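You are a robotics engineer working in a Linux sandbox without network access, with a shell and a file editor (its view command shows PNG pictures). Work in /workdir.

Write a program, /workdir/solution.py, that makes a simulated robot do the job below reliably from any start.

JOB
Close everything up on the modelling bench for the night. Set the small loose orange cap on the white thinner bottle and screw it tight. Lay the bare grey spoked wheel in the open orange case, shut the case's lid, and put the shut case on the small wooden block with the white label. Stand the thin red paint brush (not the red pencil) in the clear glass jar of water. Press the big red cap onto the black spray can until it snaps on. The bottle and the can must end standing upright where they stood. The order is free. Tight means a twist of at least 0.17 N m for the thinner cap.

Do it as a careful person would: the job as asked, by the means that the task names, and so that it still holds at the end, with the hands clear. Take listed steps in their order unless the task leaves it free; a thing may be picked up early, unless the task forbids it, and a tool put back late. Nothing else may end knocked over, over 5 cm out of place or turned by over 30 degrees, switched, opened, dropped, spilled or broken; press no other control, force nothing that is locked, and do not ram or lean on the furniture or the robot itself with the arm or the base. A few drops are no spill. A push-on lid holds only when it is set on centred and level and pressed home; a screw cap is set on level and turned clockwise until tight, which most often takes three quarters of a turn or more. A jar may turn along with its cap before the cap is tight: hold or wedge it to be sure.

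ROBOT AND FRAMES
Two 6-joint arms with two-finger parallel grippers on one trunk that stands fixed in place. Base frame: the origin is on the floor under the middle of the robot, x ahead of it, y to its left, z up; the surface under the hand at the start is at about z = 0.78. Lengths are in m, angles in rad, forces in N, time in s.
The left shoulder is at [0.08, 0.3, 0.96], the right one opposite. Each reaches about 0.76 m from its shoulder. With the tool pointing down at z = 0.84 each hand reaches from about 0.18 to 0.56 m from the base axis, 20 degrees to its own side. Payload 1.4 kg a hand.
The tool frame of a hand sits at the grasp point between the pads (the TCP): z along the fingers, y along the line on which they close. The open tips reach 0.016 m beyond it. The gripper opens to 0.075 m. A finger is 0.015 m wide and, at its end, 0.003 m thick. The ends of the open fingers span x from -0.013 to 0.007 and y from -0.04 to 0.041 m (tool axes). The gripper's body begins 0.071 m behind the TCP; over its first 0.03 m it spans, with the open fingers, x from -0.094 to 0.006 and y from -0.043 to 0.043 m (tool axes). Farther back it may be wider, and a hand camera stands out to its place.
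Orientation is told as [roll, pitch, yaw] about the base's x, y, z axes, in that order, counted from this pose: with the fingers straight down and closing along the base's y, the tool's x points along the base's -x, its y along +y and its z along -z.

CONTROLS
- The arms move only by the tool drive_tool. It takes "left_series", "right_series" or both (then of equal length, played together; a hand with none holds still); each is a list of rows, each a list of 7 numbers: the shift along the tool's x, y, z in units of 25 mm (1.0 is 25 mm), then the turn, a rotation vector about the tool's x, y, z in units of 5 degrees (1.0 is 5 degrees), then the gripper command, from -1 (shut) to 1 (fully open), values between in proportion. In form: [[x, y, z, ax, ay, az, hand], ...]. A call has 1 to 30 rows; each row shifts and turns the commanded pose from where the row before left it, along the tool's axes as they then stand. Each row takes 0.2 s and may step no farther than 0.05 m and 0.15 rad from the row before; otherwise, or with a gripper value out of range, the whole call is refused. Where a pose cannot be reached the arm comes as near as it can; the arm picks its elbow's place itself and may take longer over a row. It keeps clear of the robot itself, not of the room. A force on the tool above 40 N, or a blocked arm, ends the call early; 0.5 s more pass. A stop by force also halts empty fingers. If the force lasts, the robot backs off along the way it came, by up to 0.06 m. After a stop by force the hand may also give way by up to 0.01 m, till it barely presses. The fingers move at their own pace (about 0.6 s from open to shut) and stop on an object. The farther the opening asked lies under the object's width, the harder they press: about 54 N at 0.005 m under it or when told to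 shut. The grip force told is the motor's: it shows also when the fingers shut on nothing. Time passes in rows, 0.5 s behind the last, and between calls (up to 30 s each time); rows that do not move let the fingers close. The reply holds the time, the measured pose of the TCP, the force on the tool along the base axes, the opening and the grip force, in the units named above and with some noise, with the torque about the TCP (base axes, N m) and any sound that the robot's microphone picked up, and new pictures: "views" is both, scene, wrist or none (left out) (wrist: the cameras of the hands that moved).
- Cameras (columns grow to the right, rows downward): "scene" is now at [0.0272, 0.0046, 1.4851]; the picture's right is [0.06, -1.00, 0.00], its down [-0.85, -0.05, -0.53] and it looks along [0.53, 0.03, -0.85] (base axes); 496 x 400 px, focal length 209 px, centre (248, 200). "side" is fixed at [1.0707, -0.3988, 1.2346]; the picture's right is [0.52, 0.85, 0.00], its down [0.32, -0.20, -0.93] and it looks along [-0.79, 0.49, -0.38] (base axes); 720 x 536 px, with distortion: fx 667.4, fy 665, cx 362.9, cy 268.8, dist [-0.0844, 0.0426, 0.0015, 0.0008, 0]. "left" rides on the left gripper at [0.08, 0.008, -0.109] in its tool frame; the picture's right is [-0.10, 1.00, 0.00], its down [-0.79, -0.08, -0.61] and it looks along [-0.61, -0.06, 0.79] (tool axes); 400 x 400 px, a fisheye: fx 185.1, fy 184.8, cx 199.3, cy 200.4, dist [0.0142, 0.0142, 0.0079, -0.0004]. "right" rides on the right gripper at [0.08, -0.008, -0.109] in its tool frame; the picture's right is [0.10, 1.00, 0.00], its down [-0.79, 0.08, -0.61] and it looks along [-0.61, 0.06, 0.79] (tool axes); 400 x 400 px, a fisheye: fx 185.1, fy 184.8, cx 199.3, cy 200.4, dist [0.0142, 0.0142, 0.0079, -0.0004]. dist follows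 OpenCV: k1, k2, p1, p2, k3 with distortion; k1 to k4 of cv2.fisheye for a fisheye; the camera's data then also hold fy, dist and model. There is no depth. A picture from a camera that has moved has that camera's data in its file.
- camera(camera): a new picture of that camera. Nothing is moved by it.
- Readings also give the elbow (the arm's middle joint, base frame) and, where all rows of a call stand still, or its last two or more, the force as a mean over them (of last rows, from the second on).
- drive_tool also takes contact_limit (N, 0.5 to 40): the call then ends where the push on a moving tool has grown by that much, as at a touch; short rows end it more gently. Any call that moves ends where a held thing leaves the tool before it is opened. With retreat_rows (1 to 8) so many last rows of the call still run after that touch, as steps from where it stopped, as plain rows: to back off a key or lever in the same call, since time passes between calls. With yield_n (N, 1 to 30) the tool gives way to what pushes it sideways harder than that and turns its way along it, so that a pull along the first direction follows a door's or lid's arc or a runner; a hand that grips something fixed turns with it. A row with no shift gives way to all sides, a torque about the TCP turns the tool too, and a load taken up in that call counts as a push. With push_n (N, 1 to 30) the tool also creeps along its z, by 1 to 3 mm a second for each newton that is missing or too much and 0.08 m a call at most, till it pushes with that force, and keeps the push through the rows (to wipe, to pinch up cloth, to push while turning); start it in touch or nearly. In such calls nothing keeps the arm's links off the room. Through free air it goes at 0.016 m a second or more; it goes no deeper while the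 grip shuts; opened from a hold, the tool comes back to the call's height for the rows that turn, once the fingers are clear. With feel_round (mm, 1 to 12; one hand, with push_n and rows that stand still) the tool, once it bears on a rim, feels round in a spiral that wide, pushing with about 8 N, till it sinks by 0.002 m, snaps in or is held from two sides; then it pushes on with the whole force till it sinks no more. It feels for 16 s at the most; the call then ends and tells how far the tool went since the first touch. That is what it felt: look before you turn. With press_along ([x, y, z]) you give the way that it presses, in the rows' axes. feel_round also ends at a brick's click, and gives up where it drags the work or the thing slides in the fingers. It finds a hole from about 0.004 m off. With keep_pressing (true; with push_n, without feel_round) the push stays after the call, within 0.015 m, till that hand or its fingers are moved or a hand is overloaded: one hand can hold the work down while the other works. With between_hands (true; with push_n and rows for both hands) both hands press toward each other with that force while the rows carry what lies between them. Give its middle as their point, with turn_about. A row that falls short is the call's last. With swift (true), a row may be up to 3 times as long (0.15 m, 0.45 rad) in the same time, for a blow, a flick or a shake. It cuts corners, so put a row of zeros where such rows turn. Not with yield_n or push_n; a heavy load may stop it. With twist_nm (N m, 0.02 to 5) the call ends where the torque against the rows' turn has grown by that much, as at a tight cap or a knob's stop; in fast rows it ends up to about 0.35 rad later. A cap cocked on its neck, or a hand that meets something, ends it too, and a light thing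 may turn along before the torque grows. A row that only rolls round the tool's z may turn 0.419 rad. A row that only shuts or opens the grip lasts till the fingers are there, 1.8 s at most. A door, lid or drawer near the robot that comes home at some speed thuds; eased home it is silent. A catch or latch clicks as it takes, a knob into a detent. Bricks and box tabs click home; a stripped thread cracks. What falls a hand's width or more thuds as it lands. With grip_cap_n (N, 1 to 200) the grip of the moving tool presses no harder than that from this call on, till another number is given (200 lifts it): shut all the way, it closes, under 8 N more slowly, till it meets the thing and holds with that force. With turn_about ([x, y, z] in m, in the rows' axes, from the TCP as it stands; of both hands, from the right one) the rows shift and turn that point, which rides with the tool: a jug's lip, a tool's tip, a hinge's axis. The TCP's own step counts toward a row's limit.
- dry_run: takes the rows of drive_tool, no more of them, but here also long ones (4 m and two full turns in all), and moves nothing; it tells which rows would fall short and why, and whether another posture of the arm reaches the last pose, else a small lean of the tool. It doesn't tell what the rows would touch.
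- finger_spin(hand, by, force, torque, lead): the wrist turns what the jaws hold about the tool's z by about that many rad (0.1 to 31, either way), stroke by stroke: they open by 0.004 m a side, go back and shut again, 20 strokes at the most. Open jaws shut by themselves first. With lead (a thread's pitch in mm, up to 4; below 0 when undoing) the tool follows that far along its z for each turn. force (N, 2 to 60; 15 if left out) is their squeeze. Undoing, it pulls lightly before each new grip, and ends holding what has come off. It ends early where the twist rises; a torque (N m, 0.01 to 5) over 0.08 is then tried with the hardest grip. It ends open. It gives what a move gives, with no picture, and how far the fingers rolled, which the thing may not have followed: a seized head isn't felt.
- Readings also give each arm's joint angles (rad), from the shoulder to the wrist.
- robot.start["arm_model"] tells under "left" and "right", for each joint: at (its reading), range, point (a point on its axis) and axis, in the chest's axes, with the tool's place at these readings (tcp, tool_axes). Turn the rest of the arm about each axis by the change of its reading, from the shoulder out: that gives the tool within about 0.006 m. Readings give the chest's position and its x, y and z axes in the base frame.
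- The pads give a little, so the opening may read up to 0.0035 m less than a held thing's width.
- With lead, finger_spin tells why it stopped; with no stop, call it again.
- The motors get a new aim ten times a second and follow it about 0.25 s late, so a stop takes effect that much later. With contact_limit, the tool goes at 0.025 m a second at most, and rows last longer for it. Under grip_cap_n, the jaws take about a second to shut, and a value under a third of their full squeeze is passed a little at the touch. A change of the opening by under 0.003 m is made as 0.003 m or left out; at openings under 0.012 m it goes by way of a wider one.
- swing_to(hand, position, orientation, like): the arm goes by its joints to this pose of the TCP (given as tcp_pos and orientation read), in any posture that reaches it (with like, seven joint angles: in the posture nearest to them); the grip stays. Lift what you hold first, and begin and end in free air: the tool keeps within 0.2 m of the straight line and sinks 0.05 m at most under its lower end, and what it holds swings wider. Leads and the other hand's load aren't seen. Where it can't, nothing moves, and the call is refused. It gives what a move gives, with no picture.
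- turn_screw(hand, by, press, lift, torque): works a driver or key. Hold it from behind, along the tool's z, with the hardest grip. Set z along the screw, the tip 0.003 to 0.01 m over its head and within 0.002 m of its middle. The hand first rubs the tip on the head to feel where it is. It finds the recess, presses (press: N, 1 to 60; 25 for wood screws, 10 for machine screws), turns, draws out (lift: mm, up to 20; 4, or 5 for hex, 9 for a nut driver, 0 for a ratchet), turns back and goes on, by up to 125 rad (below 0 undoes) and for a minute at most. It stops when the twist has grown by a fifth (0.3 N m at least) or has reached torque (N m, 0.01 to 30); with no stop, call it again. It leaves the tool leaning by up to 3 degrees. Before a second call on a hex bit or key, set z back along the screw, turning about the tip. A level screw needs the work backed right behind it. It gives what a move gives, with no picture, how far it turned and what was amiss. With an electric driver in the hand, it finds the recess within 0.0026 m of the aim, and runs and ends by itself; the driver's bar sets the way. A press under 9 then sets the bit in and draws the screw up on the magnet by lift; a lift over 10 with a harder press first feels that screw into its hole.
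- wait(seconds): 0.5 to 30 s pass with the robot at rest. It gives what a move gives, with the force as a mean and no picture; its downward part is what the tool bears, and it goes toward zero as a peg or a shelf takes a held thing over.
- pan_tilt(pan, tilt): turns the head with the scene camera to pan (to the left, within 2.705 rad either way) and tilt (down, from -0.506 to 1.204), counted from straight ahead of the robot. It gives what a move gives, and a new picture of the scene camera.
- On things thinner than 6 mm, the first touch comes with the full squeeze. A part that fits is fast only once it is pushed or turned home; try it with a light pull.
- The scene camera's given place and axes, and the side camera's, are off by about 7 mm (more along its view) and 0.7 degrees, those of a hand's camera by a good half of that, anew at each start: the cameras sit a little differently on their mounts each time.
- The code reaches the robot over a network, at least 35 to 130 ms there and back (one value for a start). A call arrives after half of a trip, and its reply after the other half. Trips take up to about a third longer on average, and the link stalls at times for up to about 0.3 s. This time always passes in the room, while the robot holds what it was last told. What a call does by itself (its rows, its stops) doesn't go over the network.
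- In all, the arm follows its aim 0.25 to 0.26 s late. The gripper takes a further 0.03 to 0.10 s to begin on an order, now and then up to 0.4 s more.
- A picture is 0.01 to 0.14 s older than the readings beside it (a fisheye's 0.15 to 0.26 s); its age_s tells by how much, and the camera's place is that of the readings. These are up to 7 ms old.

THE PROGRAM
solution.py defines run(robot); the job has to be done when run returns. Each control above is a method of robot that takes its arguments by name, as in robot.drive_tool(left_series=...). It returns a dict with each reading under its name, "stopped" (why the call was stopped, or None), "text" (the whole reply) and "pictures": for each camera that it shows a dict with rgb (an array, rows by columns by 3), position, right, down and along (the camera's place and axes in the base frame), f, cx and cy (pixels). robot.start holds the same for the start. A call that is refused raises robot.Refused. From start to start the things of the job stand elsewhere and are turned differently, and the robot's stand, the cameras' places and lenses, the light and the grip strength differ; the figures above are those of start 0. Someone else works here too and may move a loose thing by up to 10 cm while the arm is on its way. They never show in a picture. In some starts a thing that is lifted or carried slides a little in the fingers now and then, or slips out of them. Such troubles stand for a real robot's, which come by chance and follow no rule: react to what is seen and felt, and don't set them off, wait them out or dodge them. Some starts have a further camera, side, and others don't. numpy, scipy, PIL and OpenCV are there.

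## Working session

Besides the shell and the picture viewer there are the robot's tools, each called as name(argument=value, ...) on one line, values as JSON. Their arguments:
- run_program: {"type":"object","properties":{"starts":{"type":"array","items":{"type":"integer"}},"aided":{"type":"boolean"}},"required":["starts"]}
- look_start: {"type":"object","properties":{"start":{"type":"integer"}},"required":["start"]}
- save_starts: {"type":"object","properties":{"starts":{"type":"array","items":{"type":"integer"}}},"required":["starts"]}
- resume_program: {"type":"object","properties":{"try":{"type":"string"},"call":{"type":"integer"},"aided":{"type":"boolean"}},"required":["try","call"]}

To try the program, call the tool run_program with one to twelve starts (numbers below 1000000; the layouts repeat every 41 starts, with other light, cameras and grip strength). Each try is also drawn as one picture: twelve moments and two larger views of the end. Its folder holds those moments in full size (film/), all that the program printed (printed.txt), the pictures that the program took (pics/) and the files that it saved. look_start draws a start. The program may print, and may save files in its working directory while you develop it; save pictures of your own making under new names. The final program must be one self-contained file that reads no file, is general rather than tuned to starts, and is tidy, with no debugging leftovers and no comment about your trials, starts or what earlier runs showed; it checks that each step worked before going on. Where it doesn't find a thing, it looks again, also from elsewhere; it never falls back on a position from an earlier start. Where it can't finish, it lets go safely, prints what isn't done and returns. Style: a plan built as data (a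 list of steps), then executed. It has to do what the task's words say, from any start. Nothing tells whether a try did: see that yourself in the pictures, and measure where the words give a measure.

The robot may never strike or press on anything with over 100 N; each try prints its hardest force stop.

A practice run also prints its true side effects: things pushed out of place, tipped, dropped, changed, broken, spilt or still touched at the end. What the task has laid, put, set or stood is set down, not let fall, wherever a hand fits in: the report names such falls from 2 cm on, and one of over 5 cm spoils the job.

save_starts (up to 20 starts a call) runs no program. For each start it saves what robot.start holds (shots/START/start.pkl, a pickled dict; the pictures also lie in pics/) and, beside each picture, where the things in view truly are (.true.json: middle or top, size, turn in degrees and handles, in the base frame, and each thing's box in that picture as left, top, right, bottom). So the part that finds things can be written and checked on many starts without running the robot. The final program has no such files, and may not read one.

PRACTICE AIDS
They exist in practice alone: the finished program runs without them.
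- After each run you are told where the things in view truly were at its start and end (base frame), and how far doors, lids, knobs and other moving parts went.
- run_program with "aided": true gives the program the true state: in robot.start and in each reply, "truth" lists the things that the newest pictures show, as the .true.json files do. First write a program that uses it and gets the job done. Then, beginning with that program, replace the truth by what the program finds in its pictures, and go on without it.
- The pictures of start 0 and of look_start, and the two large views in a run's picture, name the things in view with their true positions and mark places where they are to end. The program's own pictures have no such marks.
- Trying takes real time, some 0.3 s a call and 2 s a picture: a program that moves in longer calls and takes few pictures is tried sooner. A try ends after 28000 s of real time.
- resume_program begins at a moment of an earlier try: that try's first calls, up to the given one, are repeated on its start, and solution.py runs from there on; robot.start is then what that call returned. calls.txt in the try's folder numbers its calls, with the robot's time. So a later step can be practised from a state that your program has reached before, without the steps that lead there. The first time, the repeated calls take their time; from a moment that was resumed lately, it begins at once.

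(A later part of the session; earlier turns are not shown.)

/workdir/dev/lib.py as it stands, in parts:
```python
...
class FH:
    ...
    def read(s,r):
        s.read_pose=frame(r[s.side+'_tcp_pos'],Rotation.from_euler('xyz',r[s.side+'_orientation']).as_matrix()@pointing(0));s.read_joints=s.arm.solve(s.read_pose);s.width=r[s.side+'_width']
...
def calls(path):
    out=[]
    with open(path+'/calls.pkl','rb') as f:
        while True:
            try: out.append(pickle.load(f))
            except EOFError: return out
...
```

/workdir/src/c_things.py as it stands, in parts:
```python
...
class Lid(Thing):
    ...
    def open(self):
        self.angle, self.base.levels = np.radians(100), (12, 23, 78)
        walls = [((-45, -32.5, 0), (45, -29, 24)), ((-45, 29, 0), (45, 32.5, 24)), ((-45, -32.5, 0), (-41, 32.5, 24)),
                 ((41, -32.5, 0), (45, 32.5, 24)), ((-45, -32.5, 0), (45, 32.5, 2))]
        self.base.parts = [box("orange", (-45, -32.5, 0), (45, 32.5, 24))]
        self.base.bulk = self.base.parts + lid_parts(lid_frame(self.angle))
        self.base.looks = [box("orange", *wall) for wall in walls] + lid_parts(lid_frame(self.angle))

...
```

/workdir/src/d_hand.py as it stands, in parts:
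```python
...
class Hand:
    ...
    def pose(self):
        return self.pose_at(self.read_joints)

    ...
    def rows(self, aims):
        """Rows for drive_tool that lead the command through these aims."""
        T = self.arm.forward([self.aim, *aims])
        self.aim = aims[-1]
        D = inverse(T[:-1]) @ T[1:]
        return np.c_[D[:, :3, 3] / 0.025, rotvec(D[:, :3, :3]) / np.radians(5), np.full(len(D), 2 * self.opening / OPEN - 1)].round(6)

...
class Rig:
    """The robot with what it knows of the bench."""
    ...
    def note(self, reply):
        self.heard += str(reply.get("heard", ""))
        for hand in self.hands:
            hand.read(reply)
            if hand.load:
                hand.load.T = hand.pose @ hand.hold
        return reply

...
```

```bash
cd /workdir; sed -n 330,560p src/e_jobs.py; cat src/f_plan.py
```

```text
        return False

    hand.opening = 0.04
    rig.travel(hand, axis() @ way[0])
    try:
        rig.look(hand, cap)
        hand.opening = 0.035
        rig.line_up(hand, lambda: axis() @ way[1], [cap])
        seen_with = holder.pose[:3, 3]
        rig.slide(hand, axis() @ way[2], 0.008)
        for _ in range(20):
            cap.fast = stroke()
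            if cap.fast:
                turn_to(angle() + 0.02, 0.07)
                return
            rig.grip(hand, 0.034)
        raise Trouble("the cap does not get tight")
    finally:
        if gap(hand.pose, axis() @ way[-1])[0] < 0.035:
            rig.grip(hand, 0.04)
            turn_to(0, 0.11)
            for G in way[1::-1]:
                rig.slide(hand, axis() @ G)
        rig.park(hand)


def screw_thinner_cap(rig):
    """The left hand holds the bottle, within the right hand's reach, and stands it back in its place afterward."""
    cap, bottle, holder = rig.things["orange cap"], rig.things["bottle"], rig.hands[0]

    def held(away=0.0):
        return turned(frame(np.r_[bottle.place[:2], BENCH]), heading) @ HOLD @ frame([0, 0, -away])

    def move_to(T):
        rig.slide(holder, T, 0.006)
        rig.settle(holder, T, 0.002)
        bottle.T, cap.T = (shifted(pose, holder.pose[:3, 3] - start[:3, 3]) for pose in poses)
        check(holds_bottle(rig), "the bottle has slipped out")

    for _ in range(3):
        heading, shift, way = plan_hold(rig)
        expected = held()
        holder.opening = OPEN
        rig.travel(holder, shifted(held(0.07), UP * 0.03))
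        rig.look(holder, cap)
        if near(expected, held()):
            break
    for away in (0.04, 0):
        rig.line_up(holder, lambda: held(away), [cap], 0.003)
    rig.grip(holder, 0, 35)
    check(holds_bottle(rig), "the bottle is not between the fingers")
    start, poses = holder.pose, (bottle.T, cap.T)
    bottle.home = bottle.place if bottle.home is None else bottle.home
    home = shifted(start, (bottle.home - bottle.place) * [1, 1, 0])
    try:
        if shift.any():
            rig.slide(holder, shifted(start, UP * LIFT), 0.004)
            move_to(shifted(start, shift))
        tighten(rig, heading, way)
    finally:
        if holds_bottle(rig) and rig.hands[1].parked:
            if shift.any():
                rig.slide(holder, shifted(home, UP * LIFT), 0.008)
            move_to(home)
            bottle.home = None
            rig.grip(holder, OPEN)
            rig.slide(holder, shifted(home @ frame([0, 0, -0.07]), UP * 0.01), 0.008)
    rig.look(holder, cap)


# ---------------------------------------------------------------- the wheel and its case

def lay_wheel(rig):
    wheel, case = rig.things["wheel"], rig.things["case"]
    check(rig.things["lid"].angle, "the case is shut")
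    askew = np.radians(np.tile(np.arange(-20, 21, 5), 2))
    angles = askew + np.repeat([np.pi / 2, -np.pi / 2], 9)
    carry = Carry(wheel, [(grasp((0, 0, 0.0065), tilt, 0.011), abs(tilt) / 100) for tilt in range(-10, 45, 5)], OPEN,
                  lambda: column(turned(shifted(case.T, UP * 0.002), angles), 0.045), case, 10 * askew ** 2)
    walls = [(grasp(point, tilt, 0.008, yaw + back), tilt / 100) for tilt in (0, 15, 30, 45) for back in (0, np.pi)
             for point, yaw in (((0, -0.031, 0.016), 0), ((0.043, -0.015, 0.016), np.pi / 2), ((-0.043, -0.015, 0.016), np.pi / 2))]
    make_room(rig, carry, CRAMPED, case, walls, 0.0012, lambda yaw: 1 + np.sin(yaw))
    carry.pick(rig)
    carry.bring(rig)
    for _ in range(4):
        rig.line_up(carry.hand, lambda: carry.tool(shifted(carry.goal(), UP * 0.03)), [wheel, case], 0.0015)
        if carry.set_down(rig):
            release(rig, carry.hand, wheel.width + 0.008, 0.045)
            rig.look(carry.hand, case, wheel)
            return confirm(rig, wheel)
    raise Trouble("the wheel does not go into the case")


def shut_case(rig):
    """The shut fingertips push the lid over and ease it down."""
    case, lid, wheel = rig.things["case"], rig.things["lid"], rig.things["wheel"]
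    arc = [lid_frame(a) @ [0, -0.056, 0.0035, 1] for a in np.radians([*range(100, 12, -6), 12, 9, 6, 4, 2, 0, -2])]
    points = frame(np.array([arc[0] + [0, 0.024, 0.05, 0], arc[0] + [0, 0.024, 0, 0], *arc])[:, :3])
    tools = np.array([grasp((x, 0, 0), tilt, 0.016, yaw) for x in (0, -0.03, 0.03) for tilt in (-15, 0, 15, 30, 45) for yaw in AROUND[::2]])
    best = (np.inf,)
    for hand in rig.hands:
        ways = case.T @ points[:, None] @ tools
        room = rig.clearances(hand, hand.joints_for(ways[1]), 0.0).min(1)
        cost = np.where(room > 0.004, 60 * np.maximum(0.016 - room, 0), np.inf) + 15 * np.abs(apply(tools, TIP[None])[:, 0, 0]) + 2 * (1 + tools[:, 2, 2])
        total, k = best_way(rig, hand, ways[[0, 1, 6, 12, -1]], 0.0, (case, lid, wheel), cost, best[0])
        if k is not None:
            best = total, hand, tools[k]
    check(len(best) > 1, "no way to the case's lid")
    _, hand, G = best
    log('lid plan', best[0], hand.side, np.degrees(hand.joints_for(case.T @ G)).round(), 'heading', np.degrees(np.arctan2(-G[1, 0], -G[0, 0])))
    rig.park(rig.other(hand))
    hand.opening, expected = 0.0, case.T
    rig.travel(hand, case.T @ points[0] @ G)
    rig.look(hand, case)
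    check(near(expected, case.T), "the case has been moved")
    rig.slide(hand, case.T @ points[1] @ G, 0.008)
    rig.drive({hand: hand.paced(hand.joints_for(case.T @ points[2:] @ G), 0.012)})
    T = case.T @ points[-2] @ G
    rig.press(hand, T, TIP, 0, 9)
    left_open = hand.pose[2, 3] - T[2, 3]
    log('   lid gap', left_open * 1e3)
    rig.press(hand, T, TIP, 9, 0)
    rig.slide(hand, shifted(T, UP * 0.06))
    view = rig.wrist_view(hand)
    check(left_open < 0.009 and not rig.lid_shows(case.T, [view]), "the lid does not shut")
    lid.shut()
    rig.last_seen[wheel], wheel.T, wheel.fast = wheel.T, None, True
    rig.follow(case, view)


def put_case(rig):
    case, block = rig.things["case"], rig.things["block"]
    # The tab at the middle of the lid keeps the fingers toward the case's ends, the farther the more they lean over it.
    ends = ((25, 0), (27, 10), (30, 20), (34, 30), (41, 45), (-35, 0), (-32, 10), (-28, 20), (-26, 30), (-26, 45))
    grasps = [(turned(np.eye(4), yaw) @ grasp((x / 1000, 0, 0.012), tilt, 0.009), tilt / 100 + 0.03 * (abs(x) - 25))
              for x, tilt in ends for yaw in (0, np.pi)]

    def ways():
        """Held by one end, the case would turn over in a fall. So it goes low and straight across, or else by any way."""
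        down = column(turned(shifted(block.T, UP * 0.018), AROUND), 0.024)
        start = shifted(case.T, UP * (down[-1, 0, 2, 3] - case.place[2]))
        across = np.stack([between(start, T, 4) for T in down[-1]], 1)
        return np.concatenate([np.concatenate([down, way]) for way in (across, down[[-1] * 4])], 1)

    askew = np.abs(np.sin(2 * AROUND)) + 0.2 * np.abs(np.cos(AROUND))
    carry = Carry(case, grasps, OPEN, ways, block, np.r_[askew, askew + 2.5], lift=0.042)
    carry.pick(rig)
    carry.bring(rig)
    carry.set_down(rig)
    release(rig, carry.hand, OPEN, HOVER)
    rig.look(carry.hand, case, block)
    confirm(rig, case)


# ---------------------------------------------------------------- the spray can

def cap_can(rig):
    cap, can = rig.things["red cap"], rig.things["can"]
    carry = Carry(cap, [(grasp((0, 0, 0.033), tilt, 0.008), abs(tilt - 35) / 60) for tilt in (5, 10, 15, 25, 35, 45, 55)], OPEN,
                  lambda: column(turned(frame(can.place + UP * 0.148), AROUND), 0.05), can, force=20)
    carry.pick(rig)
    carry.bring(rig)
    hand = carry.hand
    for _ in range(3):
        for height in (0.037, 0.02):
            rig.line_up(hand, lambda: carry.tool(shifted(carry.goal(), UP * height)), [cap, can])
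        carry.set_down(rig)
        T, middle, force = carry.tool(carry.goal()), apply(hand.hold, np.array([[0, 0, 0.03]]))[0], 0
        try:
            while "snap" not in rig.heard and force < 22:
                rig.press(hand, T, middle, force, force + 4)
                force += 4
            rig.press(hand, T, middle, force, 0)
        finally:
            if "snap" in rig.heard:
                hand.load, cap.base, cap.fast = None, can, True
        if cap.fast:
            release(rig, hand, OPEN, 0.045)
            rig.look(hand, cap)
            return confirm(rig, cap)
    raise Trouble("the red cap does not snap on")


# ---------------------------------------------------------------- the brush

def stand_brush(rig):
    brush, jar = rig.things["brush"], rig.things["jar"]
    if brush.T is None:
        return see_brush_standing(rig)
    leans = np.radians([0, 10, 20, 28])
    stands = [frame([-0.04 * np.tan(lean), 0, 0.006], spin(2, np.pi) @ spin(1, np.pi / 2 - lean)) @ frame([-0.085, 0, -0.0025]) for lean in leans]

    def ways():
        """The brush with its bristles on the jar's floor, leaning toward any heading, and drawn out from there."""
        poses = (turned(frame(jar.place), AROUND)[:, None] @ stands).reshape(-1, 4, 4)
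        return np.array([poses @ frame([-out, 0, 0]) for out in (0, 0.05, 0.105)])

    grasps = [(grasp((x, 0, 0.004), tilt, 0.013, np.pi), abs(tilt) / 40 + 5 * abs(x + 0.045))
              for x in (-0.07, -0.05, -0.03) for tilt in (-28, -14, 0, 14, 28)]
    carry = Carry(brush, grasps, 0.03, ways, jar, np.tile(np.abs(leans - 0.33), len(AROUND)))
    middles = [(grasp((0, 0, 0.004), tilt, 0.013, yaw), tilt / 40) for tilt in (0, 14, 28) for yaw in (0, np.pi)]
    make_room(rig, carry, CRAMPED / 2, brush, middles, 0.004, lambda yaw: 2 * (1 + np.cos(yaw)))
    carry.pick(rig)
    hand = inspect(rig, jar.place + UP * 0.03, jar, hands=[carry.hand])
    carry.bring(rig)
    rig.line_up(hand, lambda: carry.tool(carry.goal(-1)), [brush], 0.004)
    rig.slide(hand, carry.tool(carry.goal()), 0.008, rest=1)
    rig.grip(hand, 0.03)
    hand.load = None
    rig.grip(hand, OPEN)
    rig.slide(hand, shifted(hand.pose @ frame([0, 0, -0.05]), UP * 0.06))
    see_brush_standing(rig)


def see_brush_standing(rig):
    """The brush leans on the jar's rim, toward some heading."""
    brush, jar = rig.things["brush"], rig.things["jar"]
    view = rig.wrist_view(inspect(rig, jar.place + UP * 0.07, jar))
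    leaning = frame([-0.024, 0, 0.006], spin(2, np.pi) @ spin(1, np.radians(61))) @ frame([-0.085, 0, -0.0025])
    freedom = np.diag([0.005, 0.005, 0.003, 0.06, 0.06, 0.1])
    fits = [Fit(brush.looks[:1], T, freedom, [view], rig.blockers(brush)) for T in turned(frame(jar.place), AROUND) @ leaning]
    fit = max(fits, key=lambda fit: fit.worth)
    log('   standing brush %.2f %d' % (fit.support, fit.length))
    check(fit.support > 0.45, "the brush does not stand in the jar")
    brush.T, brush.base, brush.fast = fit.T, jar, True


# ---------------------------------------------------------------- the plan

def placed(name):
    return lambda things: things[name].base is not None


def fast(name):
    return lambda things: things[name].fast


def thinner_closed(things):
    return things["orange cap"].fast and things["bottle"].home is None


# What is to be done, by which action, the things that must be known for it, what must be so before it, and what is so after it.
Step = collections.namedtuple("Step", "what action things needs done")

PLAN = [
    Step("set the orange cap on the bottle", set_thinner_cap, ("orange cap", "bottle"), None, placed("orange cap")),
    Step("lay the wheel in the case", lay_wheel, ("wheel", "case"), None, placed("wheel")),
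    Step("shut the case", shut_case, ("case",), placed("wheel"), fast("wheel")),
    Step("put the case on the block", put_case, ("case", "block"), fast("wheel"), placed("case")),
    Step("screw the orange cap tight", screw_thinner_cap, ("bottle",), placed("orange cap"), thinner_closed),
    Step("press the red cap onto the can", cap_can, ("red cap", "can"), None, fast("red cap")),
    Step("stand the brush in the jar", stand_brush, ("jar",), None, fast("brush")),
]
ATTEMPTS = 5


def withdraw(rig, hand):
    """Move the hand a little way off whatever it is at, upward or back along the fingers, wherever there is most room."""
    poses = [shifted(hand.pose @ frame([0, 0, -back]), UP * rise) for rise, back in ((0.05, 0), (0.04, 0.03), (0.02, 0.04), (0.02, 0))]
    goals = [q for q in hand.joints_for(np.array(poses)) if hand.arm.slack(q) > 0] + [hand.raised(hand.read_joints, 0.08)]
    ways = np.linspace(hand.read_joints, goals, 5)[1:]
    room = np.minimum(rig.clearances(hand, ways, hand.width, hand.cargo, floor=BENCH - 0.03), 0.01).sum((0, 2))
    rig.drive({hand: hand.paced([goals[np.argmax(room - 0.001 * np.arange(len(goals)))]], 0.012)})


def put_back(rig, hand):
    """Set the held thing down where it lay, or on a free spot near there. With no other way, the arm goes back as it came."""
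    thing = hand.load
    poses, costs = spots_around(hand.source[:3, 3])
    carry = Carry(thing, [], hand.held_width + 0.015, lambda: column(np.concatenate([hand.source[None], poses]), 0.03),
                  costs=np.r_[0, costs + 0.5], width=hand.held_width)
    carry.hand = hand
    try:
        _, carry.way = carry.best_goal(rig, hand, inverse(hand.hold))
        if carry.way is None:
            raise NoWay("no place for the " + thing.name)
        rig.travel(hand, carry.tool(carry.goal(-1)))
    except NoWay:
        carry.way = 0
        rig.drive({hand: hand.paced([hand.read_joints, *hand.trail[::-1]])})
    carry.set_down(rig)
    release(rig, hand, carry.opening, 0.03)


def clear_hands(rig):
    """After trouble: put down what is held, let go, and take both hands out of the way."""
    for _ in range(4):
        for hand in rig.hands[::-1]:
            with contextlib.suppress(Trouble, rig.robot.Refused):
                if hand.load or not hand.parked:
                    rig.stay(hand, 2)
                    if not hand.load:
                        rig.grip(hand, max(hand.opening, hand.width + 0.015))
                    withdraw(rig, hand)
                    if hand.load:
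                        put_back(rig, hand)
                    rig.park(hand)


def run(robot):
    rig, attempts = Rig(robot), collections.Counter()
    rig.take_stock(rig.survey())
    while True:
        open_steps = [step for step in PLAN if not step.done(rig.things)]
        ready = [step for step in open_steps if attempts[step] < ATTEMPTS and (not step.needs or step.needs(rig.things))]
        if not ready:
            break
        step = min(ready, key=lambda step: attempts[step] // 2)
        attempts[step] += 1
        try:
            log('=====', step.what)
            check(not any(hand.load for hand in rig.hands), "the hands are not free")
            for name in step.things:
                check(rig.things[name].T is not None, "the %s is not to be seen" % name)
            step.action(rig)
            for hand in rig.hands:
                rig.park(hand)
        except (Trouble, robot.Refused) as trouble:
            print("Trouble in the step to %s: %s" % (step.what, trouble))
            log('TROUBLE', trouble)
            clear_hands(rig)
            with contextlib.suppress(Trouble, robot.Refused):
                rig.take_stock(rig.tour())
    for step in open_steps:
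        print("Not done:", step.what)
```

```bash
cd /workdir; ls runs | tail -14; grep -n -A22 "===== press the red" runs/029_start61/log.txt | cut -c1-260 | head -40
```

```text
027_start43
028_start43
029_start54
029_start58
029_start60
029_start61
029_start62
029_start65
029_start66
029_start67
029_start68
029_start69
029_start71
029_start72
237:===== press the red cap onto the can
238-plan red cap 0.23 left q [-5. 34. 99. 29. 30. 62.] [-29.  14.  96.  34.  -1.   1.]
239-  #175 t356  l n22 p[498 218 875] F[0 0 2] w75.0 g0   
240-  #176 t357  l n2 p[498 218 875] F[0 0 2] w75.0 g0   pic
241-      =  red cap e[ 1 -3 -3] tilt0/0 sup 0.97/239 
242-  #177 t358  l n3 p[499 219 865] F[-1 -1  1] w75.0 g0   
243-  #178 t359  l n2 p[499 218 864] F[-2  0  0] w75.0 g0   
244-  #179 t360  l n2 p[500 218 865] F[0 0 1] w75.0 g0   
245-  #180 t361  l n2 p[500 218 865] F[-1 -1  1] w75.0 g0   
246-  #181 t362  l n2 p[500 218 865] F[-2  0  0] w75.0 g0   
247-  #182 t363  l n2 p[500 218 865] F[-1  0  0] w75.0 g0   pic
248-      =  red cap e[ 1 -2 -2] tilt0/0 sup 0.97/252 
249-  #183 t364  l n2 p[501 218 865] F[1 0 1] w75.0 g0   
250-  #184 t365  l n2 p[502 219 865] F[-1 -1  0] w75.0 g0   
251-  #185 t366  l n2 p[502 219 865] F[-4 -1 -1] w75.0 g0   
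252-  #186 t367  l n2 p[504 219 866] F[-1 -1  0] w75.0 g0   
253-  #187 t368  l n2 p[504 219 866] F[0 0 0] w75.0 g0   pic
254-      =  red cap e[ 1 -2 -3] tilt0/0 sup 0.97/251 
255-  #188 t369  l n2 p[503 218 866] F[-3  0  1] w75.0 g0   
256-  #189 t370  l n2 p[505 219 866] F[ 0 -1  1] w75.0 g0   
257-  #190 t371  l n2 p[505 218 866] F[-1  0  0] w75.0 g0   
258-  #191 t372  l n2 p[507 219 866] F[1 0 1] w75.0 g0   
259-  #192 t373  l n2 p[506 219 866] F[1 0 1] w75.0 g0   pic
--
300:===== press the red cap onto the can
301-plan red cap 0.25 left q [-4. 38. 92. 39. 32. 74.] [-29.  14.  96.  34.  -1.   1.]
302-  #228 t470  l n23 p[497 215 870] F[-1  0  2] w75.0 g0   
303-  #229 t471  l n2 p[497 215 870] F[-2  0  1] w75.0 g0   pic
304-      =  red cap e[ 1 -3 -3] tilt0/0 sup 0.96/248 
305-  #230 t472  l n2 p[498 216 857] F[-5 -1  1] w75.0 g0   
306-  #231 t473  l n2 p[497 214 855] F[-5  0  0] w75.0 g0   
307-  #232 t474  l n2 p[500 213 856] F[3 0 0] w75.0 g0   
308-  #233 t475  l n2 p[500 214 856] F[ 5  0 -1] w75.0 g0   
309-  #234 t476  l n2 p[496 215 855] F[ 1  0 -2] w75.0 g0   
310-  #235 t477  l n2 p[496 215 855] F[ 1  0 -1] w75.0 g0   pic
311-      =  red cap e[ 1 -2 -2] tilt0/0 sup 0.95/261 
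312-  #236 t478  l n2 p[500 215 858] F[-2  0 -1] w75.0 g0   
313-  #237 t479  l n2 p[500 215 858] F[-1  0 -1] w75.0 g0   pic
314-      =  red cap e[ 1 -2 -2] tilt0/0 sup 0.95/262 
315-  #238 t481  l n5 p[500 216 822] F[ 4 -2  1] w75.0 g0   
```

```bash
cd /workdir; cat dev/harness.py; cat dev/lib.py | head -120; cat src/c_things.py
```

```text
# ================================================================ DEV HARNESS
import pickle, time, os, re, sys
np.set_printoptions(precision=2, suppress=True, linewidth=200)
LOGF = None; ROBOT = None
def log(*a, **k):
    print(*a, file=LOGF, flush=True, **k)
class Proxy:
    def __init__(s, robot):
        global LOGF, ROBOT
        LOGF = open('log.txt', 'w'); ROBOT = s
        s.r = robot; s.start = robot.start; s.Refused = robot.Refused; s.n = s.stocks = 0; s.truth = {}; s.last = robot.start
        s.note(robot.start); s.pk = open('calls.pkl', 'wb'); s.tag = ''
        pickle.dump(('start', {}, robot.start, ''), s.pk)
    def note(s, r):
        for t in r.get('truth', []) or []: s.truth[t['name']] = t
    def __getattr__(s, name):
        f = getattr(s.r, name)
        def call(**k):
            s.n += 1
            r = f(**k); s.note(r)
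            hs = [h for h in HANDS if h + '_series' in k or k.get('hand') == h]
            txt = ' '.join('%s n%d p%s F%s w%.1f g%.0f' % (h[0], len(k.get(h + '_series', [])), np.round(np.array(r[h + '_tcp_pos']) * 1e3).astype(int), np.round(r.get(h + '_mean force', r[h + '_force'])).astype(int), r[h + '_width'] * 1e3, r[h + '_finger_force']) for h in hs)
            extra = ' '.join(str(b)[:90] for a, b in r.items() if 'reach' in a or a == 'heard')
            log('  #%d t%.0f %s' % (s.n, r.get('t', 0), name if name != 'drive_tool' else ''), txt, 'STOP ' + re.sub(r'stopped in | hand|the commanded pose is now the measured one', '', str(r['stopped'])) if r.get('stopped') else '', extra, 'pic' * bool(r.get('pictures')))
            pickle.dump((name, k, r, s.tag), s.pk); s.pk.flush()
            if s.n > 560: raise RuntimeError('too many calls')
            return r
        return call
NAMES = {'bottle': 'thinner bottle', 'orange cap': 'thinner cap', 'can': 'spray can', 'red cap': 'lid', 'wheel': 'grey spoked wheel', 'case': 'orange parts case', 'block': 'wooden display base', 'jar': 'rinsing jar', 'brush': 'red paint brush'}
def err(t):
    d = ROBOT.truth.get(NAMES[t.name])
    if t.T is None: return '%s NONE' % t.name
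    if d is None: return '%s at %s' % (t.name, (t.place * 1e3).round().astype(int))
    mid = {'case': 0.024, 'jar': 0.078, 'brush': 0.005}.get(t.name, t.points[:, 2].max()) / 2
    e = (t.place + mid * t.T[:3, 2] - d['centre']) * 1e3
    yaw = '' if t.round else ' yaw%.0f' % np.degrees(wrap(np.arctan2(t.T[1, 0], t.T[0, 0]) - np.radians(d['yaw'])))
    return '%s e%s%s tilt%.0f/%s' % (t.name, e.round().astype(int), yaw, np.degrees(np.arccos(min(t.T[2, 2], 1))), d.get('tilt'))
FITS = []
_fit = Fit.__init__
def fit_init(self, *a, **k):
    _fit(self, *a, **k); FITS.append(self)
Fit.__init__ = fit_init
def state(rig):
    return dict(things={n: (t.T, t.base.name if t.base else None) for n, t in rig.things.items()}, lid=rig.things['lid'].angle,
                hands=[(h.load.name, h.hold, h.first_hold) if h.load else None for h in rig.hands])
def logged(name):
    f = getattr(Rig, name)
    def g(rig, a, view):
        t = a.load if name == 'follow_load' else a
        FITS.clear(); before = t.T; st = state(rig)
        pickle.dump(('follow', dict(thing=t.name, n=ROBOT.n, side=view.hand.side), st, name), ROBOT.pk)
        try:
            return f(rig, a, view)
        finally:
            log('      =', 'held' * (name != 'follow'), err(t), 'sup', *['%.2f/%d' % (x.support, x.length) for x in FITS[:1] + sorted(FITS[1:], key=lambda x: -x.support)[:1]], 'moved %.0f' % (gap(before, t.T)[0] * 1e3) if gap(before, t.T)[0] > 0.006 else '')
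    setattr(Rig, name, g)
logged('follow'); logged('follow_load')
_stock, _survey, _run = Rig.take_stock, Rig.survey, run
def take_stock(rig, views):
    pickle.dump(('follow', dict(thing='STOCK', n=ROBOT.n, side='scene', count=len(views)), state(rig), 'stock'), ROBOT.pk)
    t0 = time.process_time(); _stock(rig, views)
    log('STOCK %d views %.0fs' % (len(views), time.process_time() - t0), *[re.sub(r' tilt0/0| +', ' ', err(t)) + 'ON' * bool(t.base) + '(%.2f)' % WORTH.get(t.name, 0) for t in rig.things.values() if t.looks], 'lid open' * bool(rig.things['lid'].angle), sep='|')
    ROBOT.stocks += 1
    if ROBOT.stocks > 4: raise RuntimeError('too many troubles')
_locate = Rig.locate; WORTH = {}
def locate(rig, thing, last, views):
    fit = _locate(rig, thing, last, views); WORTH[thing.name] = fit.worth / thing.plain; return fit
Rig.locate = locate
def survey(rig):
    ROBOT.tag = 'survey'; v = _survey(rig); ROBOT.tag = ''
    pickle.dump(dict({h.side: (h.zero, h.base, h.mount, h.balance) for h in rig.hands}, head=rig.head_mount, head_balance=rig.head_balance), open('cal.pkl', 'wb'))
    return v
Rig.take_stock, Rig.survey = take_stock, survey
def run(robot):
    try:
        _run(Proxy(robot))
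    except Exception:
        import traceback; log('CRASH', traceback.format_exc()[-900:]); print('crash')
    log('END cpu %.0f' % time.process_time())
import os;os.environ['OPENBLAS_NUM_THREADS']='1'
import sys,pickle,glob,time,json
src=''.join(open(f).read() for f in sorted(glob.glob('/workdir/src/[a-e]_*.py')))
exec(compile(src,'SRC','exec'))
def log(*a,**k): pass
np.set_printoptions(precision=2,suppress=True,linewidth=200)
class FH:
    def __init__(s,start,side):
        s.side=side;s.arm=Arm(start,side);s.zero=np.zeros(6);s.mount=np.eye(4);s.base=np.zeros(3);s.read(start);s.rest=s.read_joints
    def read(s,r):
        s.read_pose=frame(r[s.side+'_tcp_pos'],Rotation.from_euler('xyz',r[s.side+'_orientation']).as_matrix()@pointing(0));s.read_joints=s.arm.solve(s.read_pose);s.width=r[s.side+'_width']
def start(s): return pickle.load(open(f'/workdir/shots/{s%41}/start.pkl','rb'))
def truth(s):
    T={}
    for f in glob.glob(f'/workdir/shots/{s%41}/pics/*.true.json'):
        for t in json.load(open(f))['things']: T[t['name']]=t
    return T
def tile(ims,n,path='/workdir/view/a.png'):
    h=max(i.shape[0] for i in ims);w=max(i.shape[1] for i in ims)
    ims=[np.pad(i if i.ndim==3 else np.dstack([i]*3),((0,h-i.shape[0]),(0,w-i.shape[1]),(0,0))) for i in ims]
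    while len(ims)%n: ims.append(ims[0]*0)
    cv2.imwrite(path,np.vstack([np.hstack(ims[i:i+n]) for i in range(0,len(ims),n)])[...,::-1])
def ortho(v,z,x0,x1,y0,y1,res):
    X,Y=np.meshgrid(np.arange(x1,x0,-res),np.arange(y1,y0,-res),indexing='ij')
    uv=v.project(np.stack([X,Y,np.full_like(X,z)],-1))
    return v.sample(v.rgb,uv),v.sees(uv)
def ring(c,r,z,n=60):
    a=np.linspace(0,2*np.pi,n);return np.c_[c[0]+r*np.cos(a),c[1]+r*np.sin(a),np.full(n,z)]
NAMES = {'bottle': 'thinner bottle', 'orange cap': 'thinner cap', 'can': 'spray can', 'red cap': 'lid', 'wheel': 'grey spoked wheel', 'case': 'orange parts case', 'block': 'wooden display base', 'jar': 'rinsing jar', 'brush': 'red paint brush'}
def tpose(t): return frame([t['centre'][0], t['centre'][1], t['foot_top_z'][0]], spin(2, np.radians(t['yaw'])))
def fake_rig(s):
    class R: pass
    R.start=start(s); rig=Rig(R); T=truth(s)
    for n in NAMES: rig.things[n].T=tpose(T[NAMES[n]]) if NAMES[n] in T else None
    if rig.things['orange cap'].T is None: rig.things['orange cap'].T=frame([0.46,-0.22,BENCH] if s==18 else [0.5,-0.27,BENCH])
    for h in rig.hands: h.read_joints=h.aim=h.parking
    return rig
def calls(path):
    out=[]
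    with open(path+'/calls.pkl','rb') as f:
        while True:
            try: out.append(pickle.load(f))
            except EOFError: return out
def make_set(run):
    """views of a logged aided run with the truth at their time: (survey views, looks)"""
    import re
    s=int(re.search(r'start(\d+)',run).group(1)); C=calls('/workdir/runs/'+run); c=pickle.load(open(f'/workdir/dev/x/cal{s}.pkl','rb'))
    class R: start=C[0][2]
    rig=Rig(R); rig.head_mount=c['head']
    for h in rig.hands: h.zero,h.base,h.mount=c[h.side]
    T={}; out=[]
    for i,(name,k,r,tag) in enumerate(C):
        for t in r.get('truth') or []: T[t['name']]=t
        if 'left_tcp_pos' in r and 'left_force' in r: rig.note(r)
        if i==0 or name=='camera': continue
        for cam,p in r.get('pictures',{}).items():
            if cam=='side': continue
            out.append(dict(i=i,tag=tag,cam=cam,pic=p,truth=dict(T),reply={a:b for a,b in r.items() if a not in ('pictures','truth','text')}))
    st={a:b for a,b in C[0][2].items() if a not in ('pictures',)}
    pickle.dump(dict(start=st,cal=c,shots=out),open(f'/workdir/dev/x/set_{run}.pkl','wb'))
class Set:
    def __init__(s,run):
        d=pickle.load(open(f'/workdir/dev/x/set_{run}.pkl','rb')); s.shots=d['shots']; c=d['cal']; s.run=run
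        class R: start=d['start']
        s.rig=rig=Rig(R); rig.head_mount=c['head']
        for h in rig.hands: h.zero,h.base,h.mount=c[h.side]
        s.survey=[x for x in s.shots if x['tag']=='survey']; s.truth=s.survey[-1]['truth']
    def view(s,x):
        s.rig.note(x['reply'])
        if x['cam']=='scene':
            v=View(x['pic']); v.T=v.told@s.rig.head_mount
        else: v=View(x['pic'],s.rig.hands[x['cam']=='right'])
        return v
SETS=sorted(f[len('/workdir/dev/x/set_'):-4] for f in glob.glob('/workdir/dev/x/set_*.pkl'))
def set_truth(rig,T,held=None):
    """put the rig's things where the truth has them (level things only; others None)"""
    for n in NAMES:
        t=T.get(NAMES[n]); th=rig.things[n]
        if n=='case':
            shut=T['parts case lid']['now']<5
            if shut == bool(rig.things['lid'].angle): rig.things['lid'].shut() if shut else rig.things['lid'].open()
        if t is None: th.T=None; continue
        mid={'case':0.024,'jar':0.078,'brush':0.005}.get(n,th.points[:,2].max())/2
        th.T=frame(np.array(t['centre'])-UP*mid,spin(2,np.radians(t['yaw']))) if t.get('tilt',0)<6 else None
    if not rig.things['lid'].angle: rig.things['wheel'].T=None
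def balance_set(S):
    V=[(x['cam'],S.view(x)) for x in S.survey]
    S.bal={c:white_balance([v for k,v in V if k==c]) for c in ('left','right','scene')}
    for c,v in V: v.balance=S.bal[c]
    old=S.view
    def view(x): v=old(x); v.balance=S.bal[x['cam']]; return v
    S.view=view; return [v for c,v in V]
def others_of(rig,th): return [(t.looks,t.T) for t in rig.things.values() if t is not th and t.T is not None]
def draw(v,parts,T,others=(),col=(0,255,0),half=70,scale=3,im=None,c=None):
    c=v.project(apply(T,np.vstack([p.points for p in parts]).mean(0)[None]))[0].round().astype(int).clip(0,v.rgb.shape[0]) if c is None else c
    if im is None: im=cv2.resize(np.pad(v.rgb,((half,half),(half,half),(0,0)))[c[1]:c[1]+2*half,c[0]:c[0]+2*half],None,fx=scale,fy=scale,interpolation=cv2.INTER_CUBIC)
    for m in edge_marks(parts,T,v,others,3):
        for u in (v.project(m[0])-c+half+.5)*scale-.5: cv2.circle(im,tuple(u.round().astype(int)),0,col,-1)
    return im,c
class Replay:
    """the looks of a dev run: .looks = list of dict(thing,n,side,state,kind,reply,truth); .view(l) sets the rig to that moment"""
    def __init__(s,run):
        s.run=run; C=calls('/workdir/runs/'+run); c=pickle.load(open(f'/workdir/runs/{run}/cal.pkl','rb'))
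        class R: start=C[0][2]
        s.rig=rig=Rig(R); rig.head_mount=c['head']; rig.head_balance=c['head_balance']
        for h in rig.hands: h.zero,h.base,h.mount,h.balance=c[h.side]
        T={}; s.looks=[]; s.pics=[]; n=-1
        for name,k,r,tag in C:
            if name=='follow': s.looks.append(dict(k,state=r,kind=tag,reply=last,truth=dict(T))); continue
            n+=1
            for t in r.get('truth') or []: T[t['name']]=t
            last=r
            if n: s.pics+=[dict(n=n,side=cam,reply=r,truth=dict(T),tag=tag) for cam in r.get('pictures',{}) if cam!='side']
    def view(s,l):
        rig=s.rig
        for h in rig.hands: h.load=None
        rig.note(l['reply']); st=l.get('state')
        if st:
            rig.things['lid'].open() if st['lid'] else rig.things['lid'].shut()
            for n,(T,b) in st['things'].items():


# ---------------------------------------------------------------- the things

class Convex:
    """The convex hull of some points, of one colour, with marks along its edges."""

    def __init__(self, points, colour=None):
        self.points, self.colour = points, colour
        self.hull = ConvexHull(points)
        self.faces = np.unique(self.hull.equations.round(5), axis=0)

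    def distance(self, p):
        return (p @ self.faces[:, :3].T + self.faces[:, 3]).max(-1)

    def edges(self):
        """For each mark: its place, the stretch of edge that it stands for, and the normals of the faces that meet there."""
        marks, normals = [], self.hull.equations[:, :3]
        for i, neighbours in enumerate(self.hull.neighbors):
            for k, j in enumerate(neighbours):
                if i < j and normals[i] @ normals[j] < 0.9999:
                    a, b = self.points[np.delete(self.hull.simplices[i], k)]
                    count = int(np.linalg.norm(b - a) / 0.003) + 1
                    marks += [(a + (b - a) * (n + 0.5) / count, (b - a) / count, normals[i], normals[j]) for n in range(count)]
        return np.swapaxes(marks, 0, 1)

    def hides(self, eye, points):
        """Whether it lies between the eye and each point."""
        start, end = (p @ self.faces[:, :3].T + self.faces[:, 3] + 0.0003 for p in (eye, points))
        crossing = start / np.where(start == end, 1e-12, start - end)
        enters = np.where(start > end, crossing, 0).max(-1)
        leaves = np.where(start < end, crossing, 1).min(-1)
        return np.maximum(enters, 0) < np.minimum(leaves, 1)


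class Round(Convex):
    """A turned shape, from its outline of (radius, height) in millimetres."""

    def __init__(self, colour, *outline):
        self.outline = np.array(outline) / 1000
        angles = np.linspace(0, 2 * np.pi, 36, endpoint=False)
        super().__init__(np.array([(r * np.cos(a), r * np.sin(a), z) for r, z in self.outline for a in angles]), colour)

    def distance(self, p):
        r, z = np.hypot(p[..., 0], p[..., 1]), p[..., 2]
        normals = unit(np.diff(self.outline, axis=0))[:, ::-1] * [1, -1]
        side = np.max([(r - a[0]) * n[0] + (z - a[1]) * n[1] for a, n in zip(self.outline, normals)], 0)
        return np.maximum(side, np.maximum(self.outline[0, 1] - z, z - self.outline[-1, 1]))


def box(colour, low, high, T=np.eye(4)):
    """A box from two corners in millimetres, placed by T."""
    low, high = np.array(low) / 1000, np.array(high) / 1000
    return Convex(apply(T, box_edges((high - low) / 2) + (low + high) / 2), colour)


def rod(colour, *outline):
    """A thin thing that lies along x, from its outline of (x, radius) in millimetres."""
    xs = np.r_[np.arange(outline[0][0], outline[-1][0], 12), outline[-1][0]]
    radii = np.interp(xs, *np.transpose(outline))
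    return Convex(np.array([(x, r * np.cos(a), 2.5 + r * np.sin(a)) for x, r in zip(xs, radii) for a in np.arange(9) * np.pi / 4.5]) / 1000, colour)


def box_edges(half, spacing=0.012):
    corners = box_corners(-half, half)
    return np.concatenate([np.linspace(a, b, int(np.linalg.norm(a - b) / spacing) + 2)
                           for k, a in enumerate(corners) for b in corners[k + 1:] if (a != b).sum() == 1])


HINGE = np.array([0.0, 0.034, 0.024])


def lid_frame(angle):
    """The case's lid in the case's frame: the origin on the hinge, the free edge toward -y."""
    return frame(HINGE, spin(0, -angle))


def lid_parts(T=np.eye(4)):
    return [box("orange", (-45, -66.5, 0), (45, 0, 2.5), T), box("orange", (-12, -73, 0), (12, -66, 2.5), T)]


class Thing:
    """A thing of the job. T is its pose, with the origin in the middle of its foot; None while it is not known."""

    def __init__(self, name, parts, levels, plain, width=0.0):
        self.name, self.parts, self.width = name, parts, width
        self.plain = plain                    # how much of its outline commonly shows
        self.base = None                      # what it has been put on or in
        self.fast = False                     # whether it has been made fast there
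        self.levels = levels                  # heights in millimetres at which it is sought
        self.looks = self.bulk = parts        # its shape as it shows from near, and from afar
        self.round = isinstance(parts[0], Round)
        self.home = None                      # where it has to be brought back to
        self.T = None

    @property
    def place(self):
        return self.T[:3, 3]

    @property
    def points(self):
        return np.concatenate([part.points for part in self.parts])

    @property
    def outline(self):
        """Few points that mark out all of it."""
        return np.concatenate([part.points[::1 + len(part.points) // 30] for part in self.bulk])

    def gripped(self, width):
        """How it looks between the fingers: a thin cap gives."""
        give = (width + 0.001) / np.ptp(self.points[:, 1])
        return [Convex(part.points * [1, give, 1], part.colour) for part in self.looks] if self.round and 0.85 < give < 0.98 else self.looks

    def distance(self, points):
        local = (points - self.place) @ self.T[:3, :3]
        return np.min([part.distance(local) for part in self.parts], 0)


class Lid(Thing):
    """The case's lid while it stands open. Once shut, it counts as a part of the case."""

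    def __init__(self, case):
        self.name, self.parts, self.looks, self.base, self.fast = "lid", lid_parts(), [], case, False
        self.open()

    @property
    def T(self):
        return self.base.T @ lid_frame(self.angle) if self.angle and self.base.T is not None else None

    def open(self):
        self.angle, self.base.levels = np.radians(100), (12, 23, 78)
        walls = [((-45, -32.5, 0), (45, -29, 24)), ((-45, 29, 0), (45, 32.5, 24)), ((-45, -32.5, 0), (-41, 32.5, 24)),
                 ((41, -32.5, 0), (45, 32.5, 24)), ((-45, -32.5, 0), (45, 32.5, 2))]
        self.base.parts = [box("orange", (-45, -32.5, 0), (45, 32.5, 24))]
        self.base.bulk = self.base.parts + lid_parts(lid_frame(self.angle))
        self.base.looks = [box("orange", *wall) for wall in walls] + lid_parts(lid_frame(self.angle))

    def shut(self):
        self.angle, self.base.levels = 0.0, (12, 25)
        self.base.parts = self.base.looks = self.base.bulk = [box("orange", (-45, -32.5, 0), (45, 32.5, 26.5)), lid_parts(lid_frame(0))[1]]


def job_things():
    case = Thing("case", [box("orange", (-45, -32.5, 0), (45, 32.5, 24))], (), 0.62, 0.064)
    bottle = [Round("dull", (20, 0), (22, 4), (22, 84), (10.5, 103)), Round("dull", (10, 103), (10, 115.5))]
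    can = [Round("dull", (29, 0), (31.5, 6), (31.5, 14)), Round("dull", (31.5, 14), (31.5, 147.5)),
           Round("dull", (31, 147.5), (26, 155), (20.5, 162), (13.5, 167)), Round("dull", (8, 167), (8, 179))]
    jar = Thing("jar", [Round(None, (33, 0), (33, 65), (30, 78))], (8, 22, 36), 0.45)
    jar.looks = jar.bulk = [Round("olive", (31, 4), (31, 37))]          # of the jar, only the water shows
    return {thing.name: thing for thing in (
        Thing("red cap", [Round("red", (32.6, 0), (32.1, 46), (31, 49), (28.5, 51))], (12, 45), 0.85, 0.060),
        case, Lid(case),
        Thing("can", can, (12, 78, 110, 145), 0.42),
        Thing("orange cap", [Round("orange", (12.7, 0), (12.7, 14))], (12,), 0.78, 0.025),
        Thing("wheel", [Round("grey", (24.7, 0.5), (27, 3.5), (27.7, 7), (27, 10.5), (24.7, 13), (21, 14))], (8,), 0.92, 0.055),
        Thing("bottle", bottle, (12, 45, 78, 110), 0.45, 0.043),
        Thing("block", [box("pale", (-50, -70, 0), (50, 70, 18))], (17,), 0.4),
        Thing("brush", [rod("red", (-85, 1.3), (0, 2.3), (55, 2.3)), rod("grey", (55, 2.2), (78, 1.5), (86, 0.6))], (2.5,), 0.52, 0.0032),
        jar)}


# What each thing is to go on, how high its foot then is over that thing's, and how far off its middle it may be.
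SEATS = {"orange cap": ("bottle", 0.107, 0.008), "red cap": ("can", 0.148, 0.010),
         "wheel": ("case", 0.002, 0.018), "case": ("block", 0.018, 0.025)}


def trunk_distance(points):
    """How far points are from the robot's own beam and shoulders, with the margin that it keeps to them."""
    x, y, z = np.moveaxis(points, -1, 0)
    return np.minimum(np.maximum(x - 0.165, z - 0.875), np.maximum(np.hypot(x - 0.06, np.abs(y) - 0.3) - 0.07, z - 1.03))
```

```bash
cd /workdir; cat > dev/t60.py <<'E'
exec(open('/workdir/dev/lib.py').read())
run,a,b,side=sys.argv[1],int(sys.argv[2]),int(sys.argv[3]),sys.argv[4]
C=calls('/workdir/runs/'+run); c=pickle.load(open(f'/workdir/runs/{run}/cal.pkl','rb'))
class R: start=C[0][2]
rig=Rig(R)
for h in rig.hands: h.zero,h.base,h.mount,h.balance=c[h.side]
h=rig.hands[side=='right']; n=-1
print('zero',np.degrees(h.zero))
for name,k,r,tag in C:
    if name=='follow':
        if a<=n<=b:
            T=r['things'][k['thing']][0]; print('   thing',T[:3,3]*1e3,np.degrees(np.arctan2(T[1,0],T[0,0])).round(1))
        continue
    n+=1
    if a<=n<=b:
        rig.note(r); rows=np.array(k.get(side+'_series',[[0]*7]))
        print(n,'q',np.degrees(h.read_joints),'told',np.degrees(r[side+'_joint angles']).round(1),'pose',h.pose[:3,3]*1e3,'rows',rows[:,:3].sum(0)*25,rows[:,3:6].sum(0)*5)
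E
python3 dev/t60.py 029_start61 175 198 left | cut -c1-250; sed -n 1,139p src/a_geom.py | grep -n -A48 "^class Arm"
```

```text
zero [ 0.17  0.18 -0.28  1.71  1.63 -0.53]
175 q [-5.17 31.01 90.09 42.86 27.51 62.88] told [  5.2  31.    0.   90.1  42.8  62.5 -62.7] pose [498.9  217.65 870.06] rows [-211.77 -353.18  258.5 ] [ 43.43 -19.09 121.39]
176 q [-5.22 30.96 90.16 42.82 27.49 62.83] told [  5.3  31.    0.   90.2  42.8  62.5 -62.7] pose [498.69 217.35 870.06] rows [0. 0. 0.] [0. 0. 0.]
   thing [498.88 208.53 779.1 ] -70.0
177 q [-4.97 31.47 92.06 39.75 27.52 62.62] told [  5.   31.5   0.   92.1  39.6  62.4 -62.6] pose [500.22 218.93 859.27] rows [7.04 2.66 7.98] [-0.75 -0.41 -0.99]
178 q [-4.9  31.44 92.27 39.54 28.15 62.54] told [  4.9  31.5   0.   92.3  39.5  61.8 -62.5] pose [499.73 217.73 859.13] rows [-2.87  0.2  -3.07] [-0.36 -0.43  0.3 ]
179 q [-4.85 31.4  92.32 39.33 28.32 62.56] told [  4.9  31.4   0.   92.3  39.3  61.7 -62.5] pose [500.44 217.53 859.52] rows [-1.4   0.6  -0.48] [-0.13 -0.3   0.15]
180 q [-4.87 31.4  92.32 39.32 28.32 62.55] told [  4.9  31.5   0.   92.3  39.3  61.6 -62.5] pose [500.44 217.44 859.51] rows [-0.33  0.65  0.06] [-0.13 -0.07  0.09]
181 q [-4.83 31.44 92.27 39.34 28.46 62.58] told [  4.9  31.5   0.   92.3  39.3  61.5 -62.5] pose [500.54 217.34 859.53] rows [-0.33  0.65  0.06] [-0.13 -0.07  0.09]
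182 q [-4.83 31.44 92.27 39.34 28.46 62.58] told [  4.9  31.5   0.   92.3  39.3  61.5 -62.5] pose [500.54 217.34 859.53] rows [0. 0. 0.] [0. 0. 0.]
   thing [500.71 206.52 777.86] -70.0
183 q [-4.74 31.47 92.23 38.99 28.44 62.67] told [  4.8  31.5   0.   92.3  38.9  61.6 -62.6] pose [502.35 217.93 859.78] rows [ 0.87  1.87 -0.95] [-0.13 -0.06  0.09]
184 q [-4.69 31.47 92.27 38.92 28.35 62.56] told [  4.7  31.5   0.   92.3  38.9  61.6 -62.6] pose [502.45 218.52 859.57] rows [-0.32  0.65  0.06] [-0.13 -0.07  0.09]
185 q [-4.67 31.51 92.14 39.05 28.44 62.68] told [  4.7  31.5   0.   92.2  39.   61.6 -62.6] pose [502.65 218.42 859.88] rows [-0.32  0.65  0.06] [-0.13 -0.07  0.09]
186 q [-4.51 31.48 92.17 38.58 28.7  62.66] told [  4.6  31.5   0.   92.2  38.5  61.4 -62.6] pose [504.56 218.82 860.54] rows [-0.32  0.65  0.06] [-0.13 -0.07  0.09]
187 q [-4.51 31.48 92.17 38.58 28.7  62.66] told [  4.6  31.5   0.   92.2  38.5  61.4 -62.6] pose [504.56 218.82 860.54] rows [0. 0. 0.] [0. 0. 0.]
   thing [501.32 208.37 778.08] -70.0
188 q [-4.61 31.46 92.27 38.46 28.67 62.56] told [  4.6  31.5   0.   92.2  38.5  61.4 -62.6] pose [504.36 218.13 860.33] rows [-1.25 -0.22  0.84] [-0.02 -0.08  0.26]
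189 q [-4.56 31.47 92.3  38.06 28.65 62.56] told [  4.6  31.5   0.   92.3  38.1  61.4 -62.6] pose [505.86 218.42 860.39] rows [ 0.26  1.07 -0.33] [-0.19 -0.07  0.  ]
190 q [-4.6  31.5  92.24 38.12 28.67 62.64] told [  4.6  31.5   0.   92.3  38.1  61.4 -62.6] pose [505.86 218.03 860.39] rows [-0.53  0.5   0.19] [-0.11 -0.07  0.12]
191 q [-4.53 31.43 92.35 37.63 28.68 62.65] told [  4.6  31.5   0.   92.3  37.7  61.4 -62.6] pose [507.46 218.43 860.83] rows [ 0.24  1.06 -0.31] [-0.19 -0.07  0.01]
192 q [-4.54 31.41 92.38 37.62 28.68 62.65] told [  4.6  31.5   0.   92.3  37.7  61.4 -62.6] pose [507.36 218.43 860.83] rows [0. 0. 0.] [0. 0. 0.]
   thing [501.22 208.48 777.93] -70.0
193 q [-4.71 31.43 92.46 37.25 28.47 62.87] told [  4.7  31.5   0.   92.3  37.4  61.5 -62.9] pose [508.36 217.64 860.38] rows [-1.71 -0.16  0.96] [-0.03 -0.08  0.24]
194 q [-4.48 31.47 92.06 37.56 28.6  63.02] told [  4.5  31.5   0.   92.1  37.5  61.4 -63. ] pose [509.67 219.02 861.97] rows [ 1.17  0.82 -0.87] [-0.13  0.01 -0.19]
195 q [-4.76 31.47 91.86 37.44 28.59 62.91] told [  4.8  31.5   0.   91.9  37.5  61.4 -62.9] pose [510.75 216.76 863.04] rows [-2.33 -1.66  1.35] [ 0.22 -0.02  0.32]
196 q [-4.53 31.49 91.76 37.73 28.61 62.92] told [  4.5  31.5   0.   91.7  37.8  61.4 -63. ] pose [510.46 218.53 863.16] rows [ 2.07  1.43 -1.5 ] [-0.22  0.02 -0.32]
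197 q [-4.53 31.5  91.77 37.71 28.61 62.92] told [  4.5  31.5   0.   91.7  37.8  61.4 -63. ] pose [510.46 218.53 863.06] rows [0. 0. 0.] [0. 0. 0.]
198 q [-4.53 31.49 91.82 37.67 28.6  62.92] told [  4.5  31.5   0.   91.8  37.8  61.4 -63. ] pose [510.36 218.53 862.96] rows [0. 0. 0.] [0. 0. 0.]
85:class Arm:
86-    """Closed-form kinematics. Joints: swivel, shoulder, elbow, wrist pitch, wrist sway, roll."""
87-
88-    def __init__(self, start, side):
89-        model = start["arm_model"][side]
90-        used = [0, 1, 3, 4, 5, 6]
91-        at, point = np.array(model["at"])[used], np.array(model["point"])[used]
92-        axes, tcp = np.array(model["tool_axes"]).T, np.array(model["tcp"])
93-        wrist = point[5] + axes[:, 2] * np.dot(point[4] - point[5], axes[:, 2])
94-        fore = point[3] - point[2]
95-        self.foot = np.r_[point[0, :2], point[1, 2]] + start["chest position"]
96-        self.offset = np.linalg.norm((point[1] - point[0])[:2])
97-        self.lengths = [np.linalg.norm(v) for v in (point[2] - point[1], fore, wrist - point[3])]
98-        self.crank = np.arctan2(np.linalg.norm(fore[:2]), fore[2]) - at[1] - at[2]
99-        self.tcp = axes.T @ (tcp - wrist) * [1, 0, 1]
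100-        self.limits = np.array(model["range"])[used]
101-        self.limits[0] = [-2.0, 2.0]
102-        self.limits[4] -= np.pi / 2
103-
104-    def links(self, q):
105-        """The tool's pose, and the places of shoulder, elbow, pitch joint, wrist centre and wrist motor."""
106-        q = np.asarray(q, float)
107-        swivel = spin(2, q[..., 0])
108-        pitch = q[..., 1] + q[..., 2] + q[..., 3]
109-        places = [self.foot + self.offset * swivel[..., 0]]
110-        for length, a in zip(self.lengths, (q[..., 1], q[..., 1] + q[..., 2] + self.crank, pitch)):
111-            places.append(places[-1] + length * (np.sin(a)[..., None] * swivel[..., 0] + np.cos(a)[..., None] * UP))
112-        wrist = swivel @ spin(1, pitch)
113-        R = wrist @ spin(0, q[..., 4]) @ spin(2, q[..., 5])
114-        return frame(places[-1] + R @ self.tcp, R), np.stack(places + [places[-1] - 0.042 * wrist[..., 0]], -2)
115-
116-    def forward(self, q):
117-        return self.links(q)[0]
118-
119-    def solve(self, T):
120-        """Joint angles for tool poses; not-a-number where the arm is too short."""
121-        R = T[..., :3, :3]
122-        w = T[..., :3, 3] - R @ self.tcp - self.foot
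123-        swivel = np.arctan2(w[..., 1], w[..., 0])
124-        M = spin(2, -swivel) @ R
125-        pitch = np.arctan2(M[..., 0, 2], M[..., 2, 2]) % (2 * np.pi)
126-        upper, fore, drop = self.lengths
127-        r = np.hypot(w[..., 0], w[..., 1]) - self.offset - drop * np.sin(pitch)
128-        z = w[..., 2] - drop * np.cos(pitch)
129-        c = (r * r + z * z - upper ** 2 - fore ** 2) / (2 * upper * fore)
130-        bend = np.arccos(np.where(np.abs(c) < 1, c, np.nan))
131-        shoulder = np.arctan2(r, z) - np.arctan2(fore * np.sin(bend), upper + fore * np.cos(bend))
132-        elbow = bend - self.crank
133-        return np.stack([swivel, shoulder, elbow, pitch - shoulder - elbow,
```

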